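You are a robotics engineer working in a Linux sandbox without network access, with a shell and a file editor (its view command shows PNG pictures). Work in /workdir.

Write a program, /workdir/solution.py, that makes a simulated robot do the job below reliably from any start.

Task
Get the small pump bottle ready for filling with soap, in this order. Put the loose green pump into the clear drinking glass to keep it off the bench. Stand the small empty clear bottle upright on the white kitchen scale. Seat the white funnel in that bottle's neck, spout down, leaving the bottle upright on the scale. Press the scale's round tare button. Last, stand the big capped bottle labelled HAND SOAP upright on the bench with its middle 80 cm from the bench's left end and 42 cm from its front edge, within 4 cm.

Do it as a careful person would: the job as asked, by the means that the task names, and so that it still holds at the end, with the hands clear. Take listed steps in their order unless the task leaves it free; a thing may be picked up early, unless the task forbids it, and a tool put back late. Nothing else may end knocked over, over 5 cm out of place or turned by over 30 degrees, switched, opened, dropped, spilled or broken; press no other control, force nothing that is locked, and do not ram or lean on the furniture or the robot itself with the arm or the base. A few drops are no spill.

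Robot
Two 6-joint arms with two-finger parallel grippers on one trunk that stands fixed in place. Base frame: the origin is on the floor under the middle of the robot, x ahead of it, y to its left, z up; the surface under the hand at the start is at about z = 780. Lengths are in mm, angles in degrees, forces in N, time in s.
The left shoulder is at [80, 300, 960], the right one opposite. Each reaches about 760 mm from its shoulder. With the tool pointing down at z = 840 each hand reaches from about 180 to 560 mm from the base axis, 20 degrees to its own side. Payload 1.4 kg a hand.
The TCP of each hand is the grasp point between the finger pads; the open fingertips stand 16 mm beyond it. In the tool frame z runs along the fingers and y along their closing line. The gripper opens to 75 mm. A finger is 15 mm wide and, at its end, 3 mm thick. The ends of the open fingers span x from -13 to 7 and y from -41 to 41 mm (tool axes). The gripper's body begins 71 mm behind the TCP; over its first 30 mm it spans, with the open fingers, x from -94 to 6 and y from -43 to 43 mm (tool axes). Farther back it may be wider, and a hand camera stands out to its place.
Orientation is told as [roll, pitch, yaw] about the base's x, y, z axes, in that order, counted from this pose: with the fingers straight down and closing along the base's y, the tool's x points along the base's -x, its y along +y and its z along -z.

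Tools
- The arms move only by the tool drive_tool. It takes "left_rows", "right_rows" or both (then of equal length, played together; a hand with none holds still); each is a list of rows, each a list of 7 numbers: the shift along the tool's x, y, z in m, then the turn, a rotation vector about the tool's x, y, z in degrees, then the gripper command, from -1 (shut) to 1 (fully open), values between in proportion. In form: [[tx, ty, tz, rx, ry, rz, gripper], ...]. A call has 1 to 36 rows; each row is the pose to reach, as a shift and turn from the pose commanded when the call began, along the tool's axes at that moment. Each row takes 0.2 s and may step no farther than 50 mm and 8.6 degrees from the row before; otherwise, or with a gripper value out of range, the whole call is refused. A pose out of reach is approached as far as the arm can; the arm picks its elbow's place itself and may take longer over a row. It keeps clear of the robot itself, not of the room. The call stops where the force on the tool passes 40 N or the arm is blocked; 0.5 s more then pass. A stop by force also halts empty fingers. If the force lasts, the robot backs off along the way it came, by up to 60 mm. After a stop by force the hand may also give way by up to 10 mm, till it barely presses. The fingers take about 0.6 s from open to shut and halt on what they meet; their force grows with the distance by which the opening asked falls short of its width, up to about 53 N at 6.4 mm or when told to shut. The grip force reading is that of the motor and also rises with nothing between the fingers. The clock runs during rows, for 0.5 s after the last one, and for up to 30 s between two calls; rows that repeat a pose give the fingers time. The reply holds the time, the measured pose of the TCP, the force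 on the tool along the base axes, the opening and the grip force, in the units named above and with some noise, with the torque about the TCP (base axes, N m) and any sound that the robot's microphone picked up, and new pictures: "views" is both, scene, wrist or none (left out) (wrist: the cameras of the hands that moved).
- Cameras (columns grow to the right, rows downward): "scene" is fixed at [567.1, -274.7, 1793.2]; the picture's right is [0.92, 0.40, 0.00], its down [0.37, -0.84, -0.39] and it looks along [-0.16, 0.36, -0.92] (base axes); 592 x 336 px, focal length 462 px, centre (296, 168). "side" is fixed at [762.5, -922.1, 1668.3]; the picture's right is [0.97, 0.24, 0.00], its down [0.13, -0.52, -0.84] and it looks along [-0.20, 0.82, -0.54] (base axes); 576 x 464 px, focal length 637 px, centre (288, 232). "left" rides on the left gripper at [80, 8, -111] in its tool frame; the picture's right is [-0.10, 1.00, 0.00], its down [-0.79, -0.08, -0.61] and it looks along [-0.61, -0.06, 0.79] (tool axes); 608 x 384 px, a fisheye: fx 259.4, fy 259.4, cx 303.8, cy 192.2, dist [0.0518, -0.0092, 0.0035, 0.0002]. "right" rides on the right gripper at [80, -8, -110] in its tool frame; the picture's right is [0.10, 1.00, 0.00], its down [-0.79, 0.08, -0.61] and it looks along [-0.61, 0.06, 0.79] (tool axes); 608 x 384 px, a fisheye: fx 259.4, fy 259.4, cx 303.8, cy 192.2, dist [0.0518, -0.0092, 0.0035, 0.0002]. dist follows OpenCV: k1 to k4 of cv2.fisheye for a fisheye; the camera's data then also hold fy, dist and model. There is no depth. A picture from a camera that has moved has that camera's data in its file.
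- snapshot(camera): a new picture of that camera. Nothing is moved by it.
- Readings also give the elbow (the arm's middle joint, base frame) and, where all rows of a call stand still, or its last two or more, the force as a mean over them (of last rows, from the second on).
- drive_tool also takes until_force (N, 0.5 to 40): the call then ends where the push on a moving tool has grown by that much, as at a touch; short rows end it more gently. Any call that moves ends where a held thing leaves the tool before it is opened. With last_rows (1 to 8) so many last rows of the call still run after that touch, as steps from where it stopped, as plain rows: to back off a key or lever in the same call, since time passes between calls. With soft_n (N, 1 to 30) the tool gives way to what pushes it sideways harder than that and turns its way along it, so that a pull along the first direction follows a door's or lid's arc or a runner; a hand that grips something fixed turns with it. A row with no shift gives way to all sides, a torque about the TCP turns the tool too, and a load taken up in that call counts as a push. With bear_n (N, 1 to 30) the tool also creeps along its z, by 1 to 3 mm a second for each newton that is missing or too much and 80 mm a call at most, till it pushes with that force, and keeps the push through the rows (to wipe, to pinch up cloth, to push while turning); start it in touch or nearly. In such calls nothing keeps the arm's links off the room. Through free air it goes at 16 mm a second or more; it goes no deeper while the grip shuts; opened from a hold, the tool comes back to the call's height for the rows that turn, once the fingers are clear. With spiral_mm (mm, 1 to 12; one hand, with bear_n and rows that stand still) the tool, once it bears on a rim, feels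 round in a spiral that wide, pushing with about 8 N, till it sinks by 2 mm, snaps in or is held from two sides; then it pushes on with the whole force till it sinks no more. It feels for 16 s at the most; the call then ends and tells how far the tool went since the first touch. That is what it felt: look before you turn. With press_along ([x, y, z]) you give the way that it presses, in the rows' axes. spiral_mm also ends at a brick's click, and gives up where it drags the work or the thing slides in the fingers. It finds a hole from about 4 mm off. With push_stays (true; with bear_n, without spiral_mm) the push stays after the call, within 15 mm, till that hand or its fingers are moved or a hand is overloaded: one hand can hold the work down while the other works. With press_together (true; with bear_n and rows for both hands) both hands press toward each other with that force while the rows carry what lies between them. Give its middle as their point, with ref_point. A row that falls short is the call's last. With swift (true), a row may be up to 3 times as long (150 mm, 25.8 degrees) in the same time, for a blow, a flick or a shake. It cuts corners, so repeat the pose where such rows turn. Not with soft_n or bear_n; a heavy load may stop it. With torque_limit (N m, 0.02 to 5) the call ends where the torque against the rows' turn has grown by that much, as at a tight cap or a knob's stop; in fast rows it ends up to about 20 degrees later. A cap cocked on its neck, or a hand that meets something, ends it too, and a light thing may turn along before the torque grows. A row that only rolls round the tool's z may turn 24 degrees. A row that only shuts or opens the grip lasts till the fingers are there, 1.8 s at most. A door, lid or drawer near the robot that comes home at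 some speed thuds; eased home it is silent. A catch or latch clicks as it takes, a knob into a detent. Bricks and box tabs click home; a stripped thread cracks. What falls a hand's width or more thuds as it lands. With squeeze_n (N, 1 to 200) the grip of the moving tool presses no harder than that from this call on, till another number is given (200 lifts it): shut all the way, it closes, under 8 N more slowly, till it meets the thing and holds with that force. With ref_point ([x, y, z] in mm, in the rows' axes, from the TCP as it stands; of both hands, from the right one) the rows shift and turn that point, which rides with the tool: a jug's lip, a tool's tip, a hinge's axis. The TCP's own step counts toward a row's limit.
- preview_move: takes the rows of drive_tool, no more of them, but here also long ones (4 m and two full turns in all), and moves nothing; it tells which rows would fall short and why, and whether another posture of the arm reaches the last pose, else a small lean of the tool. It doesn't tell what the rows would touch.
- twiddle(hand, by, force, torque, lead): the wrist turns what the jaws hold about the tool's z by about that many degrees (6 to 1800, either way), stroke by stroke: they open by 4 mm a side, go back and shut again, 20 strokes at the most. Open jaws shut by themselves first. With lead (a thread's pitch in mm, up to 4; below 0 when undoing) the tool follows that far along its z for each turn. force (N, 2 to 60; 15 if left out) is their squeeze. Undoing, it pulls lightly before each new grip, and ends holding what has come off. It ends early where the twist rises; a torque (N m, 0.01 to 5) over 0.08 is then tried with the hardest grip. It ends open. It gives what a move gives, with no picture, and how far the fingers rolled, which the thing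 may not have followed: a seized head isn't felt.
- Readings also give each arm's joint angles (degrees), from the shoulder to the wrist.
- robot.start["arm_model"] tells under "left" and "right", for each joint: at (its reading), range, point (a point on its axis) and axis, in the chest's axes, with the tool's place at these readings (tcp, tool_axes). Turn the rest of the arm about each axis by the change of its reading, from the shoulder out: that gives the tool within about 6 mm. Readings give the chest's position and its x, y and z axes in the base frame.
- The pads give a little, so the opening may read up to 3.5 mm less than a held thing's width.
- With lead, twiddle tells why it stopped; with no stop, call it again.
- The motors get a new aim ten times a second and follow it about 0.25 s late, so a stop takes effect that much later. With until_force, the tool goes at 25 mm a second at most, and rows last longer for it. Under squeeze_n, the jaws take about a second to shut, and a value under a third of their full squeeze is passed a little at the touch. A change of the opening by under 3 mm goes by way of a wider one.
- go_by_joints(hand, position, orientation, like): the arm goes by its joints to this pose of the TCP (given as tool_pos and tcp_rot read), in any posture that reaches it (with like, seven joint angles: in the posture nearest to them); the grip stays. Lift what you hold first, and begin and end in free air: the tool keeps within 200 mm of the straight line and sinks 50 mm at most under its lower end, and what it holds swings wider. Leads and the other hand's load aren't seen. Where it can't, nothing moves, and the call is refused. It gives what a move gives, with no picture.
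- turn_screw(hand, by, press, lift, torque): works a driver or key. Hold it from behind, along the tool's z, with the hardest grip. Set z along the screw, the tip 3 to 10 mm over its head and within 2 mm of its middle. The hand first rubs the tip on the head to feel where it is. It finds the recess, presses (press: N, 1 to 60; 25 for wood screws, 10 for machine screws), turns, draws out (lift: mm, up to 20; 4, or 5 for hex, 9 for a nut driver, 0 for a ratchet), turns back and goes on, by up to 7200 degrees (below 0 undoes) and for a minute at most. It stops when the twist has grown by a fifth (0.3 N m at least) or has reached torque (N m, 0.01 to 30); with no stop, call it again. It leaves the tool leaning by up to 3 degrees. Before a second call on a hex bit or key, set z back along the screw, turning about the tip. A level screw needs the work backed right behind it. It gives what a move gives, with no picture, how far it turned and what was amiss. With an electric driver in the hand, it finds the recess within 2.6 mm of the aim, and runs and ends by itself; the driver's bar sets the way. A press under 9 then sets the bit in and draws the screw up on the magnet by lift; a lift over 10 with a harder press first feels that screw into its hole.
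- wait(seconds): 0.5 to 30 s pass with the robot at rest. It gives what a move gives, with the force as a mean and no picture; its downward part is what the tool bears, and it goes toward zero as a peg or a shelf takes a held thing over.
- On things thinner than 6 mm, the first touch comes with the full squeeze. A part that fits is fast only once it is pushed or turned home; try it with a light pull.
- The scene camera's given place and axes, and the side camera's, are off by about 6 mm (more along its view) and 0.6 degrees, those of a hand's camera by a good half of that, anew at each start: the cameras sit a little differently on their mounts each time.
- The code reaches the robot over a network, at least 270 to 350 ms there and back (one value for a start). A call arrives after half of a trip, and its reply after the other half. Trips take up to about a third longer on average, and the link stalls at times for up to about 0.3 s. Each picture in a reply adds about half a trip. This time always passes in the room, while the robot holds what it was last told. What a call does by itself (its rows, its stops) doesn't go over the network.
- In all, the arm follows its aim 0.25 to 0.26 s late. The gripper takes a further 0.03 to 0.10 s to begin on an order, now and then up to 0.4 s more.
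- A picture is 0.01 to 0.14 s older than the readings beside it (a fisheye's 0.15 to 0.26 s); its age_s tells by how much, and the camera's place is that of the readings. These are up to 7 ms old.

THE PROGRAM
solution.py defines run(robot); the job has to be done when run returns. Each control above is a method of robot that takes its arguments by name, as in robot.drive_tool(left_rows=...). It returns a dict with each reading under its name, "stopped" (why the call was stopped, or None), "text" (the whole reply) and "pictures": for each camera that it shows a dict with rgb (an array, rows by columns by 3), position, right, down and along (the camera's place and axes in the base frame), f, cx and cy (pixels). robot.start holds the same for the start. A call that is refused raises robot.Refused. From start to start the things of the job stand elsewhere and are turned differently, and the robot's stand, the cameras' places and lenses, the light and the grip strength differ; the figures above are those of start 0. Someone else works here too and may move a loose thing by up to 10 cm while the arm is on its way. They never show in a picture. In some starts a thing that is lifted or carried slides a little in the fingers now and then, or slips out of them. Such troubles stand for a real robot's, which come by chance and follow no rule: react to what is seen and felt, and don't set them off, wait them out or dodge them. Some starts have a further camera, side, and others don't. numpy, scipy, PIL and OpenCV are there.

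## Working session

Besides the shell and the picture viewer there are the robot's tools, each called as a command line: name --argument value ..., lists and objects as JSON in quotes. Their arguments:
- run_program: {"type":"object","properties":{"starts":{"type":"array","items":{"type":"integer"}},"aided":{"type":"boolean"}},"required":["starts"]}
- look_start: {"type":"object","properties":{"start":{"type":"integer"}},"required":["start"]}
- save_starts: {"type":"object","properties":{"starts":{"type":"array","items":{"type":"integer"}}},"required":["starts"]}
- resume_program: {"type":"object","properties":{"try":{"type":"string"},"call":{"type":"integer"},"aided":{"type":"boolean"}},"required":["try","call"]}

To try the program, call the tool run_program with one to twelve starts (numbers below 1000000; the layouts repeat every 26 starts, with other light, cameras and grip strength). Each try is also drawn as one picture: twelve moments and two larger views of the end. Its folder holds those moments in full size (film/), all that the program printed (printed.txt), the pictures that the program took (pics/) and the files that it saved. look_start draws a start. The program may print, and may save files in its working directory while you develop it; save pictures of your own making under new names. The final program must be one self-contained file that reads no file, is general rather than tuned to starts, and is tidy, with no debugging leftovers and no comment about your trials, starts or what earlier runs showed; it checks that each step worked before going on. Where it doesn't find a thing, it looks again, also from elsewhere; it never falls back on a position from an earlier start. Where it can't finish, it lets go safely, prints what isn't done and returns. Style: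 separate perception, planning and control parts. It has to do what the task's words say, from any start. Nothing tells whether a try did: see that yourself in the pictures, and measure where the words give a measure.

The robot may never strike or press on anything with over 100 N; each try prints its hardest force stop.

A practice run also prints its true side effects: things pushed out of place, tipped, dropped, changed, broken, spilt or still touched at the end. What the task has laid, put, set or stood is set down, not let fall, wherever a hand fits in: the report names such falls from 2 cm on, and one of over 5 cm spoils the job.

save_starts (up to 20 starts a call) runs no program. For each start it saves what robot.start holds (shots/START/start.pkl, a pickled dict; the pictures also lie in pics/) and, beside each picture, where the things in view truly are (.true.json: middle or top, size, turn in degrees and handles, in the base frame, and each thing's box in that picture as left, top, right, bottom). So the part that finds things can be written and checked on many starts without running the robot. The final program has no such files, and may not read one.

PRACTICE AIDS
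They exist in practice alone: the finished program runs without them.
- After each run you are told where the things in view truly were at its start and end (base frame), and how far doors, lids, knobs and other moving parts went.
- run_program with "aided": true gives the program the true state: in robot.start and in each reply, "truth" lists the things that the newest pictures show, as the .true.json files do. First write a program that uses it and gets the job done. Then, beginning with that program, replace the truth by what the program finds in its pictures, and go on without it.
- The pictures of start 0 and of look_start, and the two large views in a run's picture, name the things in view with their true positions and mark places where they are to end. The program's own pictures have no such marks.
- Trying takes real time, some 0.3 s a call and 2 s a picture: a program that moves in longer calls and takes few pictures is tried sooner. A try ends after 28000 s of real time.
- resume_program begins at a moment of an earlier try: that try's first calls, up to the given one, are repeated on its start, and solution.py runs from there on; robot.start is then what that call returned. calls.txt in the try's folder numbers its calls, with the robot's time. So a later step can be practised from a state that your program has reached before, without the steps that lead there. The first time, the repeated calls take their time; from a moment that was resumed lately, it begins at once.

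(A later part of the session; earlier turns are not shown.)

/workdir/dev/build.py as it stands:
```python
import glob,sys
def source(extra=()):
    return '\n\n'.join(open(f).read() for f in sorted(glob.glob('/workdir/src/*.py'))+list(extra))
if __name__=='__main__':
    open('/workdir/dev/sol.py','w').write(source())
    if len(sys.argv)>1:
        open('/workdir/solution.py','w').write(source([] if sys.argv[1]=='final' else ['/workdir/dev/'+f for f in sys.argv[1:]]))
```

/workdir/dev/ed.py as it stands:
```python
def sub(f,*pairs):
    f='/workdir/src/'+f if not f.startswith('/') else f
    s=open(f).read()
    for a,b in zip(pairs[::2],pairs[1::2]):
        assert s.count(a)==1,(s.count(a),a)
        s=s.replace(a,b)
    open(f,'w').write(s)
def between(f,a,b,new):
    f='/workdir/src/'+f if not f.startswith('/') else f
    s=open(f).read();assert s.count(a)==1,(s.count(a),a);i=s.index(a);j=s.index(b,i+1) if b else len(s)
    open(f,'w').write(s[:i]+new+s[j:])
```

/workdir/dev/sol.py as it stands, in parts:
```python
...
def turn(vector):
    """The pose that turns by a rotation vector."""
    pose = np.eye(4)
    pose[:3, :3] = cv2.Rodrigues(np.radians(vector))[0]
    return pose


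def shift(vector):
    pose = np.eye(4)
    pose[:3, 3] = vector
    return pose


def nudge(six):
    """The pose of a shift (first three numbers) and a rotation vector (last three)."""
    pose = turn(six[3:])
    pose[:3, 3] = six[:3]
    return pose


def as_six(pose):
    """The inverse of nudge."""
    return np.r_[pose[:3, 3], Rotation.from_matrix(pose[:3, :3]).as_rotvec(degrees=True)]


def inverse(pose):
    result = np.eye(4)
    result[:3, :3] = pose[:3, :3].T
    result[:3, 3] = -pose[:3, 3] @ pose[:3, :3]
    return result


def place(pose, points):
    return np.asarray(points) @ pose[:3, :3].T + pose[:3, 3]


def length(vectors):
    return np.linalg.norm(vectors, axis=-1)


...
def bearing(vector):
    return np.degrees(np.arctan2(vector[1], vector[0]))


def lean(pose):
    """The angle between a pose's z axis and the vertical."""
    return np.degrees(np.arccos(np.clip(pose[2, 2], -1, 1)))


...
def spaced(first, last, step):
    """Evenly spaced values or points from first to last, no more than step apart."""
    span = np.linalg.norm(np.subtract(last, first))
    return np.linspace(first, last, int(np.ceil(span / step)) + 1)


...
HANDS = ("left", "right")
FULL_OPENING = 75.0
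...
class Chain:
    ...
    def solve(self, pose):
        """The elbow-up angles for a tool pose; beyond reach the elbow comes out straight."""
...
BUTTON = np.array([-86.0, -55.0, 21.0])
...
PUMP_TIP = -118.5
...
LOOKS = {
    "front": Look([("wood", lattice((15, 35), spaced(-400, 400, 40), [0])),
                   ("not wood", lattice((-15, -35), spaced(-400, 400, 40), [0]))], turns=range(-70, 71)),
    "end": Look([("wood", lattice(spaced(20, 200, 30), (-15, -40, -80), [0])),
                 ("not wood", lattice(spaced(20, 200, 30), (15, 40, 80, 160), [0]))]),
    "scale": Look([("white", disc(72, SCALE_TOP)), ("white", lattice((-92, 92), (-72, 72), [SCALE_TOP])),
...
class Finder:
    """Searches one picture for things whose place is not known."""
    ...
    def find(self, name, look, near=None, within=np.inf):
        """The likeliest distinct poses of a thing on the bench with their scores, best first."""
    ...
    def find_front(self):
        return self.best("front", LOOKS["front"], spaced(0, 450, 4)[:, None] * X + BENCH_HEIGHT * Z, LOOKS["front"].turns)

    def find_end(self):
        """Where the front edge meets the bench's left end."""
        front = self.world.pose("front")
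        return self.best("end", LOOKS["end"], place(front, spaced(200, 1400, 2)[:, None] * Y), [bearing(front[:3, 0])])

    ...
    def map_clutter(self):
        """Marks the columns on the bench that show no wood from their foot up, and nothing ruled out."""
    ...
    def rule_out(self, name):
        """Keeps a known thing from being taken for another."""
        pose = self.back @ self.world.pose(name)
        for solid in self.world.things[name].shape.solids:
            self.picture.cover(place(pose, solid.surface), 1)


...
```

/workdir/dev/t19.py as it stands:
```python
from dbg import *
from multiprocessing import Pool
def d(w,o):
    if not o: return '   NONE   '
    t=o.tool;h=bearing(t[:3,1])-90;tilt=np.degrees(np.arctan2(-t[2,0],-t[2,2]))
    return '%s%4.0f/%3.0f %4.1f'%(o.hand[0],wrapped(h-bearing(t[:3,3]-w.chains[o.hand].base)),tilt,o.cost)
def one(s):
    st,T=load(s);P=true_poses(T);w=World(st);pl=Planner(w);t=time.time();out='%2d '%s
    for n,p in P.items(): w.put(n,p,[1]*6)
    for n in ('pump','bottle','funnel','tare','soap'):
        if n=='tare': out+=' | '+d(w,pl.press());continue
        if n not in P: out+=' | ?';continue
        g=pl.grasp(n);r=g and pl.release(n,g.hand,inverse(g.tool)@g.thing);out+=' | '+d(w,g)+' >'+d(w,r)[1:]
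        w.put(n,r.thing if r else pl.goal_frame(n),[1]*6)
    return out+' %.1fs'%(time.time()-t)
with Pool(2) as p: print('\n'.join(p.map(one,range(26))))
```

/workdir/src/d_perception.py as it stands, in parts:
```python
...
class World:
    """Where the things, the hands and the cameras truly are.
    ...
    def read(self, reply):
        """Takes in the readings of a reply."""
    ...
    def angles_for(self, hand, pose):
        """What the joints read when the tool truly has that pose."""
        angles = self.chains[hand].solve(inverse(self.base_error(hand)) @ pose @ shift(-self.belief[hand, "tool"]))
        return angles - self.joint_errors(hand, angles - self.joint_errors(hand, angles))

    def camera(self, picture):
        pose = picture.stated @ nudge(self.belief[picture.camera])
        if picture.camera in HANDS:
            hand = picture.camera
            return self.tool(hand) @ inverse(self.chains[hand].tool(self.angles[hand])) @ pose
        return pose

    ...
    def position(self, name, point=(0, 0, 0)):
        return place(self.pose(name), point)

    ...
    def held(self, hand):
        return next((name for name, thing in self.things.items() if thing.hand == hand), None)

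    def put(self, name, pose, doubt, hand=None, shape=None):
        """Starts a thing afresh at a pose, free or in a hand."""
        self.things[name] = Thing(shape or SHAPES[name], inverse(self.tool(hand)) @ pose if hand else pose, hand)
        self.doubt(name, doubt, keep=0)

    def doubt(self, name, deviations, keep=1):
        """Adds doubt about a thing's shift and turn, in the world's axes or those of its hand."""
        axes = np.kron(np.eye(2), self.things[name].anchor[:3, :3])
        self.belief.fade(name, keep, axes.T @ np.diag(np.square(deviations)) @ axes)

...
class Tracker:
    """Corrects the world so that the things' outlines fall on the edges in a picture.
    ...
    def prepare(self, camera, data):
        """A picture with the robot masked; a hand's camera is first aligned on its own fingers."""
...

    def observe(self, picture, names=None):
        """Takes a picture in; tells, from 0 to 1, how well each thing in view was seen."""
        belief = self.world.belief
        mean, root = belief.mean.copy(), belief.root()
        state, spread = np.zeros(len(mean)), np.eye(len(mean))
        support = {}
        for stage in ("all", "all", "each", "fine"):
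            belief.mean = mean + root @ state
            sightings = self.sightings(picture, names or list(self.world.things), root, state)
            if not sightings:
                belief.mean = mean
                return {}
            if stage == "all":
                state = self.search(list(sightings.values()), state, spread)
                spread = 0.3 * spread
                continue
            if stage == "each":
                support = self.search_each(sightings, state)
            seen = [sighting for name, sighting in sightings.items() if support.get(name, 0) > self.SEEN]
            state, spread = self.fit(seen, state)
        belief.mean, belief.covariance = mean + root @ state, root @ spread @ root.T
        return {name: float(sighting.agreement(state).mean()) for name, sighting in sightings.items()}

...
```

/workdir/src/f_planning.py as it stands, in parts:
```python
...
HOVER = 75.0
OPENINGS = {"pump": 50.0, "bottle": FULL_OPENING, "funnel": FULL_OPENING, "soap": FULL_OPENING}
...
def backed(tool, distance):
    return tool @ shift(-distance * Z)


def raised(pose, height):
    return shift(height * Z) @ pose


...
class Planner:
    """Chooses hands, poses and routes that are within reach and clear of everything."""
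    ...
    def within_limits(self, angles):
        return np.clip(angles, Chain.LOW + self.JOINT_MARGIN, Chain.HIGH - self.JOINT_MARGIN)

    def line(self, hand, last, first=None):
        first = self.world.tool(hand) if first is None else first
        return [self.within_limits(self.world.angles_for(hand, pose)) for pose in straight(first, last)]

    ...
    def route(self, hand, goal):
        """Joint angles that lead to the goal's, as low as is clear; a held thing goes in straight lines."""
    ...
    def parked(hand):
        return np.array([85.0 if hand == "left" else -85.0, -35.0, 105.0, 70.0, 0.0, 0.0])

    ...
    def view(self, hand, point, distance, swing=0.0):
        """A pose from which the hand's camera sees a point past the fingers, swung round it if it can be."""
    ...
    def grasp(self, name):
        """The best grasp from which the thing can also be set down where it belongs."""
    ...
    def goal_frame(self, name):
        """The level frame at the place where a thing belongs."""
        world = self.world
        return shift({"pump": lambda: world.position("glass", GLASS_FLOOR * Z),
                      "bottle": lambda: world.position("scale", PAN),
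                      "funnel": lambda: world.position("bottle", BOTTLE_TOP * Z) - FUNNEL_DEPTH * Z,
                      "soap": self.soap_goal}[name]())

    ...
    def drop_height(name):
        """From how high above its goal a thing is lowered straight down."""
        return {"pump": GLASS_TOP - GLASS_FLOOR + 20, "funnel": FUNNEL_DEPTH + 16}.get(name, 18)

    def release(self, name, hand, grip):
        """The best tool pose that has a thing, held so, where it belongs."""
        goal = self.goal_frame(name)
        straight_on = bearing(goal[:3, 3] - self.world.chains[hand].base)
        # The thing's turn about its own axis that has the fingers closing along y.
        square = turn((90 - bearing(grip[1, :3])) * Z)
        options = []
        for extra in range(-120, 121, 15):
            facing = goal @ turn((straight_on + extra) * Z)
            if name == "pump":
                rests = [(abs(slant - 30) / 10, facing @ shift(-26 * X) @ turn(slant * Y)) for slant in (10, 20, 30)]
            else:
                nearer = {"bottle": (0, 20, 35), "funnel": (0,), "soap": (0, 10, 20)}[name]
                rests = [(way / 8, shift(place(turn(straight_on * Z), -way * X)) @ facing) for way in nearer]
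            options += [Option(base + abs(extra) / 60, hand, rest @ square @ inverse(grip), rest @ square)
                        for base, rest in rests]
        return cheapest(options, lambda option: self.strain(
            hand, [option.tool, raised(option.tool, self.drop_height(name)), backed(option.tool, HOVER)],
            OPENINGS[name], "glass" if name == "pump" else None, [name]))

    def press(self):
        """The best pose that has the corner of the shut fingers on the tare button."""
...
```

```bash
cd /workdir/dev; python - <<'E'
from ed import *
sub('f_planning.py','''[(abs(slant - 30) / 10, facing @ shift(-26 * X) @ turn(slant * Y)) for slant in (10, 20, 30)]''','''[(abs(slant - 30) / 10, facing @ shift(-26 * X) @ turn(slant * Y) @ shift(-PUMP_TIP * Z))
                         for slant in (10, 20, 30)]''')
E
cd ../src; cat > g_control.py <<'E'
# ======================================================================================
# Control
# ======================================================================================


class Arm:
    """Drives one arm along joint paths, leading its soft joints by what their friction holds back."""

    FRICTION = np.array([0.3, 0.8, 0.8, 0.45, 0.3, 0.3])
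    SAG = np.array([0.0, 0.1, 0.1, 0.0, 0.0, 0.0])
    CLOSE_ENOUGH = np.array([0.06, 0.08, 0.1, 0.15, 0.15, 0.3])
    ROWS_PER_CALL = 36

    def __init__(self, robot, world, hand):
        self.robot, self.world, self.hand, self.chain = robot, world, hand, world.chains[hand]
        self.commanded = self.chain.tool(world.angles[hand])
        self.opening, self.reply = FULL_OPENING, robot.start
        self.sense = np.zeros(6)
        self.centre = self.SAG.copy()

    def send(self, poses, **options):
        """Commands one row for each pose; tells whether the arm went through all of them."""
        for first in range(0, len(poses), self.ROWS_PER_CALL):
            part = poses[first:first + self.ROWS_PER_CALL]
            rows = [np.r_[as_six(inverse(self.commanded) @ pose) / np.repeat((1000, 1), 3),
                          2 * self.opening / FULL_OPENING - 1].tolist() for pose in part]
            self.reply = self.robot.drive_tool(**{self.hand + "_rows": rows}, **options)
            self.world.read(self.reply)
            self.commanded = part[-1]
            if self.reply["stopped"] or "out of reach" in self.reply["text"]:
                self.commanded = self.chain.tool(self.world.angles[self.hand])
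                return False
        return True

    def follow(self, path, step, **options):
        """Goes along joint angles, easing in and out, by about step mm a row at the fastest."""
        path = np.vstack([self.world.angles[self.hand], *path])
        tools = [self.chain.tool(angles) for angles in path]
        changes = np.array([as_six(inverse(a) @ b) for a, b in itertools.pairwise(tools)])
        travel = np.r_[0, np.cumsum(np.maximum(length(changes[:, :3]), 5.5 * length(changes[:, 3:])))]
        count = int(travel[-1] / step) + 3
        paces = np.minimum(3, np.minimum(np.arange(count), np.arange(count)[::-1]) + 1)
        marks = travel[-1] * np.cumsum(paces) / paces.sum()
        rows = np.stack([np.interp(marks, travel, column) for column in path.T], axis=1)
        poses, previous = [], path[0]
        for angles in rows:
            self.sense = np.clip(self.sense + (angles - previous) / (0.5 * self.CLOSE_ENOUGH), -1, 1)
            pose = self.chain.tool(angles + self.centre + self.sense * self.FRICTION)
            poses += self.small_steps(poses[-1] if poses else self.commanded, pose)
            previous = angles
        return self.send(poses + poses[-1:], **options)

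    @staticmethod
    def small_steps(first, last):
        change = as_six(inverse(first) @ last)
        count = int(max(length(change[:3]) / 48, length(change[3:]) / 8.2)) + 1
        return [first @ nudge(change * share) for share in np.linspace(0, 1, count + 1)[1:]]

    def learn(self, wanted):
        """Takes what the joints missed in free air into the lead that they get."""
        self.centre = np.clip(self.centre + wanted - self.world.angles[self.hand], -2.5, 2.5)

    def grip(self, opening, **options):
        self.opening = opening
        self.send([self.commanded] * 2, **options)
E
cat > h_job.py <<'E'
# ======================================================================================
# The job
# ======================================================================================


class Trouble(Exception):
    """A step did not work out."""


class Job:
    SQUEEZE = {"pump": 30, "bottle": 15, "funnel": 12, "soap": 200}

    def __init__(self, robot):
        self.robot = robot
        self.world = World(robot.start)
        self.tracker, self.planner = Tracker(self.world), Planner(self.world)
        self.arms = {hand: Arm(robot, self.world, hand) for hand in HANDS}

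    def picture(self, camera):
        return self.tracker.prepare(camera, self.robot.snapshot(camera=camera)["pictures"][camera])

    def look(self, camera):
        return self.tracker.observe(self.picture(camera))

    def travel(self, hand, angles):
        arm = self.arms[hand]
        arm.centre = arm.SAG.copy()
        if not arm.follow(self.planner.route(hand, angles), 20 if self.world.held(hand) else 40):
            raise Trouble("the arm was stopped on its way")
        arm.learn(angles)

    def go(self, hand, tool):
        self.park(HANDS[hand == "left"])
        self.travel(hand, self.planner.within_limits(self.world.angles_for(hand, tool)))

    def park(self, hand):
        if abs(self.world.angles[hand] - self.planner.parked(hand)).max() > 5:
            self.travel(hand, self.planner.parked(hand))

    def move(self, hand, tool, step=10, within=np.inf):
        arm = self.arms[hand]
        for _ in range(5):
            path = self.planner.line(hand, tool)
            if not arm.follow(path, step):
                raise Trouble("the arm was stopped on its way")
            arm.learn(path[-1])
            if length(self.world.tool(hand)[:3, 3] - self.world.tool(hand, path[-1])[:3, 3]) < within:
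                break

    def settle(self, name, pose, spread):
        self.world.put(name, pose, {"pump": [spread, spread, 1, 4, 4, 8], "bottle": [spread, spread, 0.3, 0.2, 0.2, 40],
                                    "front": [spread, spread, 0.3, 0.05, 0.05, 1.5]}.get(name, [spread, spread, 0.3, 0.15, 0.15, 2]))

    def survey(self):
        world = self.world
        for hand in HANDS:
            self.tracker.prepare(hand, self.robot.start["pictures"][hand])
        for hand in HANDS:
            path = self.planner.line(hand, raised(world.tool(hand), 150))
            self.arms[hand].follow(path + list(spaced(path[-1], self.planner.parked(hand), 4)), 40)
        picture = self.picture("scene")
        shown = picture.open.copy()
        finder = Finder(world, picture)
        for name in ("front", "scale", "soap", "pump", "funnel", "glass", "bottle"):
            found = finder.find_front() if name == "front" else finder.find(name, LOOKS[name])
            self.settle(name, found[0][1], 30)
            finder.rule_out(name)
        finder.map_clutter()
        picture.open = shown
        self.tracker.observe(picture, near=True)

    def calibrate(self, hand):
        self.go(hand, self.planner.view(hand, self.world.position("scale"), 380).tool)
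        self.look(hand)

    def pick(self, name):
        world = self.world
        plan = self.planner.grasp(name)
        hand, arm = plan.hand, self.arms[plan.hand]
        arm.opening = OPENINGS[name]
        self.go(hand, backed(plan.tool, HOVER))
        for distance in (HOVER, 45, 0):
            tool = shift(world.position(name) - plan.thing[:3, 3]) @ plan.tool
            if distance < HOVER:
                self.move(hand, backed(tool, distance), within=1.0)
            world.doubt(name, [1, 1, 0, 0, 0, 1])
            self.look(hand)
        self.move(hand, shift(world.position(name) - plan.thing[:3, 3]) @ plan.tool, within=0.7)
        arm.grip(0, squeeze_n=self.SQUEEZE[name])
        tool = world.tool(hand)
        aside = place(inverse(tool), world.position(name, place(inverse(plan.thing), plan.tool[:3, 3])))[1]
        world.put(name, shift(-aside * tool[:3, 1]) @ world.pose(name), [2, 1, 2, 1.5, 2, 1.5], hand)
        self.look(hand)
        self.move(hand, raised(tool, 22))
        world.doubt(name, [2, 0.5, 2, 1, 2, 1])
        self.look(hand)
        return hand

    def put_down(self, name, hand):
        world, arm = self.world, self.arms[hand]
        plan = self.planner.release(name, hand, world.grip(name))
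        goal = self.planner.goal_frame(name)
        drop = self.planner.drop_height(name)

        def tool(height):
            return raised(self.planner.goal_frame(name) @ inverse(goal) @ plan.thing @ inverse(world.grip(name)), height)

        self.go(hand, tool(drop))
        for height in {"pump": (drop - 30, 10), "funnel": (drop - 8, 20, 8)}.get(name, (8,)):
            world.doubt(name, [1, 0.2, 1, 0.3, 1, 0.3])
            self.look(hand)
            self.move(hand, tool(height), within=1.0)
        self.look(hand)
        arm.follow(self.planner.line(hand, tool(1 if name in ("pump", "funnel") else -3)), 3)
        self.look(hand)
        pose = world.pose(name)
        arm.grip(OPENINGS[name])
        if name in ("pump", "funnel"):
            world.put(name, pose, [5, 5, 5, 5, 5, 5])
        else:
            self.settle(name, shift((*pose[:2, 3], self.planner.goal_frame(name)[2, 3])) @ turn(bearing(pose[:3, 0]) * Z), 3)
        self.look(hand)
        self.move(hand, backed(world.tool(hand), HOVER))
        self.look(hand)

    def tare(self):
        world = self.world
        plan = self.planner.press()
        hand, arm = plan.hand, self.arms[plan.hand]
        button = world.position("scale", BUTTON)
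        self.go(hand, raised(plan.tool, 50))
        arm.opening = 0
        for height in (20, 6, 0, -3, -6, -10, 50):
            self.look(hand)
            tool = raised(shift(world.position("scale", BUTTON) - button) @ plan.tool, height)
            if height > 0:
                self.move(hand, tool, within=1)
            else:
                arm.follow(self.planner.line(hand, tool), 3)
        self.look(hand)
        arm.opening = FULL_OPENING

    def run(self):
        self.survey()
        self.calibrate("left")
        front = self.world.pose("front")
        along = place(inverse(front), self.world.position("scale"))[1]
        self.go("left", self.planner.view("left", place(front, (100, along + 450, 0)), 450).tool)
        picture = self.picture("left")
        self.tracker.observe(picture)
        self.settle("end", Finder(self.world, picture).find_end()[0][1], 30)
        self.tracker.observe(picture, ["end"], near=True)
        self.calibrate("right")
        for name in ("pump", "bottle", "funnel"):
            self.put_down(name, self.pick(name))
        self.tare()
        self.put_down("soap", self.pick("soap"))
        for hand in HANDS:
            self.park(hand)
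        self.look("scene")


def run(robot):
    Job(robot).run()
E
cd ../dev; python - <<'E'
from ed import *
sub('d_perception.py','def observe(self, picture, names=None):','def observe(self, picture, names=None, near=False):',
'''        for stage in ("all", "all", "each", "fine"):''','''        for stage in ("fine", "fine") if near else ("all", "all", "each", "fine"):''',
'if support.get(name, 0) > self.SEEN]\n            state,','if near or support.get(name, 0) > self.SEEN]\n            state,')
E
cat > hook.py <<'E'
# ---- dev hook
import pickle as _pk, traceback as _tb, time as _time, zlib as _z
class _Rec:
    def __init__(s,robot):
        s.r=robot;s.Refused=robot.Refused;s.start=robot.start;s.log=[('start',{},robot.start)];s.out=[];s.truth={};s.looks=[];s.moves=[];s.take(robot.start)
    def take(s,r):
        for t in r.get('truth') or []: s.truth[t['name']]=t
    def say(s,*a): s.out.append('%3d '%(len(s.log)-1)+' '.join(str(x) for x in a))
    def __getattr__(s,n):
        def f(**k):
            r=getattr(s.r,n)(**k);s.log.append((n,k,r));s.take(r)
            extra=[l for l in r['text'].split('\n') if not l.startswith(('left_','right_','chest','time_s','truth')) and 'joints allow' not in l and n!='snapshot']
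            if extra or r['stopped']: s.say('TEXT',r['stopped'],extra)
            return r
        return f
def _trace(rec):
    np.set_printoptions(suppress=True,precision=1,linewidth=220)
    def wrap(cls,name,before=None,after=None):
        if not hasattr(cls,name): return
        old=getattr(cls,name);old=getattr(old,'old',old)
        def new(self,*a,**k):
            b=before(self,*a,**k) if before else None
            r=old(self,*a,**k)
            if after: after(self,b,r,*a,**k)
            return r
        new.old=old;setattr(cls,name,new)
    def ob(self,pic,*a,**k): return self.world.tool(pic.camera)[:3,3] if pic.camera in HANDS else 0
    def oa(self,b,r,pic,*a,**k):
        w=self.world;h=w.held(pic.camera) if pic.camera in HANDS else None
        rec.say('  look',pic.camera,ob(self,pic)-b,' '.join(f'{n[:3]}{v:.2f}' for n,v in r.items()),*(('grip',as_six(w.grip(h))) if h else ()))
        rec.looks.append((len(rec.log)-1,pic.camera,w.camera(pic),{n:w.pose(n) for n in w.things},r,np.packbits(pic.open),{h:w.tool(h) for h in HANDS}))
    wrap(Tracker,'observe',ob,oa)
    def fa(self,b,r,path,*a,**k):
        w=self.world;h=self.hand;t=w.tool(h)
        rec.say('  move',h,'t',self.reply['time_s'],t[:3,3],'err',t[:3,3]-w.tool(h,path[-1])[:3,3],'F',w.force[h],'w',w.opening[h])
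        rec.moves.append((h,b,path[-1],self.chain.solve(self.commanded),w.angles[h],self.sense,w.held(h)))
    wrap(Arm,'follow',lambda self,*a,**k:self.world.angles[self.hand],fa)
    wrap(Arm,'grip',None,lambda self,b,r,*a,**k:rec.say('  grip',a,'w',self.world.opening[self.hand],self.reply[self.hand+'_grasp_force']))
    wrap(Finder,'best',None,lambda self,b,r,name,*a:rec.say('  find',name,self.picture.camera,*[f'{s:.2f}{p[:2,3].round()}' for s,p in r]))
    for n in ('grasp','press'): wrap(Planner,n,None,lambda self,b,r,*a,n=n,**k:rec.say('plan',n,a[:1],r and (r.hand,round(r.cost,1),'tilt',round(180-lean(r.tool)))))
    for n,f in list(vars(Job).items()):
        if callable(f) and n not in('picture','look','travel','go','park','move','settle','__init__','run'):
            wrap(Job,n,lambda self,*a,n=n,**k:rec.say(n.upper(),*[x for x in a if isinstance(x,str)]))
    wrap(Trouble,'__init__',lambda self,*a:rec.say('TROUBLE',*a))
_run=run
def run(robot):
    rec=_Rec(robot);_trace(rec);t=_time.process_time()
    try: _run(rec)
    except Exception: rec.say(_tb.format_exc());print(_tb.format_exc()[-400:])
    finally:
        open('trace.txt','w').write('\n'.join(rec.out)+'\n')
        open('log.pkl','wb').write(_pk.dumps((rec.log,rec.looks,rec.moves)))
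        print(len(rec.log),'calls; cpu %.0f;'%(_time.process_time()-t),[l[:90] for l in rec.out if 'TROUBLE' in l][:6])
E
python build.py hook.py; export OMP_NUM_THREADS=1; python t19.py | cut -c1-40
```

```text
 0  | l -47/ 10  1.8 > -41/ 70  0.8 | l 
 1  | r -98/-10  0.0 >   0/ 50  0.0 | r 
 2  | l -47/ 10  1.9 > -41/ 70  0.8 | l 
 3  | r-111/-10  0.3 >   0/ 50  0.0 | l 
 4  | r-100/-10  0.0 >  -0/ 50  0.0 | l 
 5  | r-110/-10  0.0 >   0/ 50  0.0 | l 
 6  | r -98/-10  0.0 >  -0/ 50  0.0 | l 
 7  | r-105/-10  0.0 >   0/ 50  0.0 | l 
 8  | r-104/-10  0.0 >   0/ 50  0.0 | l 
 9  | r-100/-10  0.0 >  -0/ 50  0.0 | l 
10  |    NONE    >  NONE    | r   0/ 35 
11  | r -98/-10  0.0 >  -0/ 50  0.0 | l 
12  | r -98/-20  1.9 >   0/ 40  0.0 | r 
13  | r-105/-10  0.0 >   0/ 50  0.0 | l 
14  | l -47/ 10  1.8 > -42/ 70  0.8 | l 
15  | l -47/ 10  3.5 > -28/ 70  0.5 | l 
16  | r -98/ 10  7.3 >  28/ 70  0.5 | r 
17  | r-105/-10  0.0 >  -0/ 50  0.0 | r 
18  | r-100/-10  0.0 >   0/ 50  0.0 | l 
19  | r-111/-10  4.9 >  -0/ 50  0.0 | r 
20  | r -98/-10  0.1 >  -0/ 50  0.0 | r 
21  | l -28/ 10  1.8 > -41/ 70  0.8 | l 
22  | r-114/-10  0.4 >  -0/ 50  0.0 | r 
23  | l -55/ 10  2.2 > -42/ 70  0.8 | l 
24  | r-105/-10  0.0 >  -0/ 50  0.0 | l 
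25  | l -41/  0  1.1 > -27/ 60  0.6 | l 
```

run_program --starts '[0,4,5]' --aided true

```text
start 0: the program ran to its end; ended at 372 s after 204 calls; force stops 0; side effects: none; picture: runs/008_start0/film.png
truly, at the start (base frame, mm): green pump middle [420.0, 15.0, 794.0], turned 0.0 degrees; tumbler middle [283.0, 107.0, 826.0], turned -18.0 degrees; clear bottle middle [546.0, 134.0, 844.0], turned 62.0 degrees; kitchen scale pan top [498.0, 280.0, 798.0], turned -90.0 degrees; small funnel middle [607.0, -4.0, 816.0], turned -61.0 degrees; kitchen scale tare button middle [394.0, 225.0, 799.0], slid to -0.0 (shut 0.0, open 2.0); soap refill bottle middle [701.0, 139.0, 868.0], turned -89.0 degrees; bench top [730.0, 0.0, 780.0], turned -90.0 degrees; kitchen scale middle [480.0, 280.0, 789.0], turned -90.0 degrees; mug middle [570.0, -340.0, 827.0], turned -115.0 degrees; mug middle [550.0, -490.0, 827.0], turned -75.0 degrees; green pump head middle [415.0, -70.0, 792.0], slid to -0.0 (shut 0.0, open 11.0); refill bottle cap middle [701.0, 139.0, 950.0], turned -89.0 degrees; teaspoon middle [760.0, -330.0, 787.0], turned -6.0 degrees; face cloth middle [651.0, 599.0, 783.0], its own corners [[488.0, 749.0, 783.0], [501.0, 447.0, 783.0], [805.0, 455.0, 783.0], [791.0, 757.0, 783.0]], 100% lying open; night light middle [562.0, -666.0, 800.0], turned 110.0 degrees
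truly, at the end (base frame, mm): green pump middle [279.0, 100.0, 844.0], turned -10.0 degrees; tumbler middle [283.0, 107.0, 826.0], turned -18.0 degrees; clear bottle middle [546.0, 134.0, 844.0], turned 62.0 degrees; kitchen scale pan top [498.0, 280.0, 798.0], turned -90.0 degrees; small funnel middle [496.0, 280.0, 834.0], turned -34.0 degrees; kitchen scale tare button middle [394.0, 225.0, 799.0], slid to -0.0 (shut 0.0, open 2.0); soap refill bottle middle [649.0, -2.0, 868.0], turned -104.0 degrees; bench top [730.0, 0.0, 780.0], turned -90.0 degrees
truly, parts that move: kitchen scale tare button slides from 0 (shut) to 2 (open) mm: -0 at the start, -0 to 2 on the way, -0 at the end; green pump head slides from 0 (shut) to 11 (open) mm: -0 at the start, -0 to -0 on the way, -0 at the end; kettle switch turns from 0 (shut) to 14 (open) degrees: 0 at the start, 0 to 0 on the way, 0 at the end
205 calls; cpu 20; []

start 4: the program ran to its end; ended at 400 s after 208 calls; force stops 0; side effects: none; picture: runs/008_start4/film.png
truly, at the start (base frame, mm): green pump middle [420.0, -185.0, 794.0], turned 0.0 degrees; tumbler middle [317.0, -100.0, 826.0], turned 98.0 degrees; clear bottle middle [565.0, -63.0, 844.0], turned -125.0 degrees; kitchen scale pan top [498.0, 80.0, 798.0], turned -90.0 degrees; small funnel middle [571.0, -225.0, 816.0], turned 84.0 degrees; kitchen scale tare button middle [394.0, 25.0, 799.0], slid to -0.0 (shut 0.0, open 2.0); soap refill bottle middle [714.0, -79.0, 868.0], turned -130.0 degrees; bench top [730.0, -200.0, 780.0], turned -90.0 degrees; green pump head middle [415.0, -270.0, 792.0], slid to -0.0 (shut 0.0, open 11.0); kitchen scale middle [480.0, 80.0, 789.0], turned -90.0 degrees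; face cloth middle [651.0, 399.0, 783.0], its own corners [[488.0, 549.0, 783.0], [501.0, 247.0, 783.0], [805.0, 255.0, 783.0], [791.0, 557.0, 783.0]], 100% lying open; mug middle [570.0, -540.0, 827.0], turned -115.0 degrees; refill bottle cap middle [714.0, -79.0, 950.0], turned -130.0 degrees; mug middle [550.0, -690.0, 827.0], turned -75.0 degrees
truly, at the end (base frame, mm): green pump middle [323.0, -98.0, 844.0], turned 29.0 degrees; tumbler middle [317.0, -100.0, 826.0], turned 98.0 degrees; clear bottle middle [500.0, 78.0, 862.0], turned -116.0 degrees; kitchen scale pan top [498.0, 80.0, 798.0], turned -90.0 degrees; small funnel middle [500.0, 78.0, 930.0], turned 116.0 degrees; kitchen scale tare button middle [394.0, 25.0, 799.0], slid to -0.0 (shut 0.0, open 2.0); soap refill bottle middle [645.0, -196.0, 868.0], turned -139.0 degrees
truly, parts that move: kitchen scale tare button slides from 0 (shut) to 2 (open) mm: -0 at the start, -0 to 2 on the way, -0 at the end; green pump head slides from 0 (shut) to 11 (open) mm: -0 at the start, -0 to -0 on the way, -0 at the end
209 calls; cpu 21; []

start 5: the program ran to its end; ended at 380 s after 209 calls; force stops 0; side effects: bottle tipped; funnel tipped; picture: runs/008_start5/film.png
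truly, at the start (base frame, mm): green pump middle [370.0, -135.0, 794.0], turned 0.0 degrees; tumbler middle [278.0, -124.0, 826.0], turned -25.0 degrees; clear bottle middle [486.0, -36.0, 844.0], turned 128.0 degrees; kitchen scale pan top [448.0, 130.0, 798.0], turned -90.0 degrees; small funnel middle [496.0, -133.0, 816.0], turned 36.0 degrees; kitchen scale tare button middle [344.0, 75.0, 799.0], slid to -0.0 (shut 0.0, open 2.0); soap refill bottle middle [667.0, -42.0, 868.0], turned -15.0 degrees; bench top [680.0, -150.0, 780.0], turned -90.0 degrees; green pump head middle [365.0, -220.0, 792.0], slid to -0.0 (shut 0.0, open 11.0); kitchen scale middle [430.0, 130.0, 789.0], turned -90.0 degrees; mug middle [520.0, -490.0, 827.0], turned -115.0 degrees; face cloth middle [601.0, 449.0, 783.0], its own corners [[438.0, 599.0, 783.0], [451.0, 297.0, 783.0], [755.0, 305.0, 783.0], [741.0, 607.0, 783.0]], 100% lying open; mug middle [500.0, -640.0, 827.0], turned -75.0 degrees; refill bottle cap middle [667.0, -42.0, 950.0], turned -15.0 degrees; teaspoon middle [710.0, -480.0, 787.0], turned -6.0 degrees
truly, at the end (base frame, mm): green pump middle [285.0, -121.0, 844.0], turned 125.0 degrees; tumbler middle [278.0, -124.0, 826.0], turned -25.0 degrees; clear bottle middle [523.0, 148.0, 817.0], turned 81.0 degrees; kitchen scale pan top [448.0, 130.0, 798.0], turned -90.0 degrees; small funnel middle [850.0, 82.0, 799.0], turned 79.0 degrees; kitchen scale tare button middle [344.0, 75.0, 799.0], slid to -0.0 (shut 0.0, open 2.0); soap refill bottle middle [573.0, -147.0, 868.0], turned -22.0 degrees; bench top [680.0, -150.0, 780.0], turned -90.0 degrees
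truly, parts that move: kitchen scale tare button slides from 0 (shut) to 2 (open) mm: -0 at the start, -0 to 2 on the way, -0 at the end; green pump head slides from 0 (shut) to 11 (open) mm: -0 at the start, -0 to -0 on the way, -0 at the end
210 calls; cpu 23; []
```

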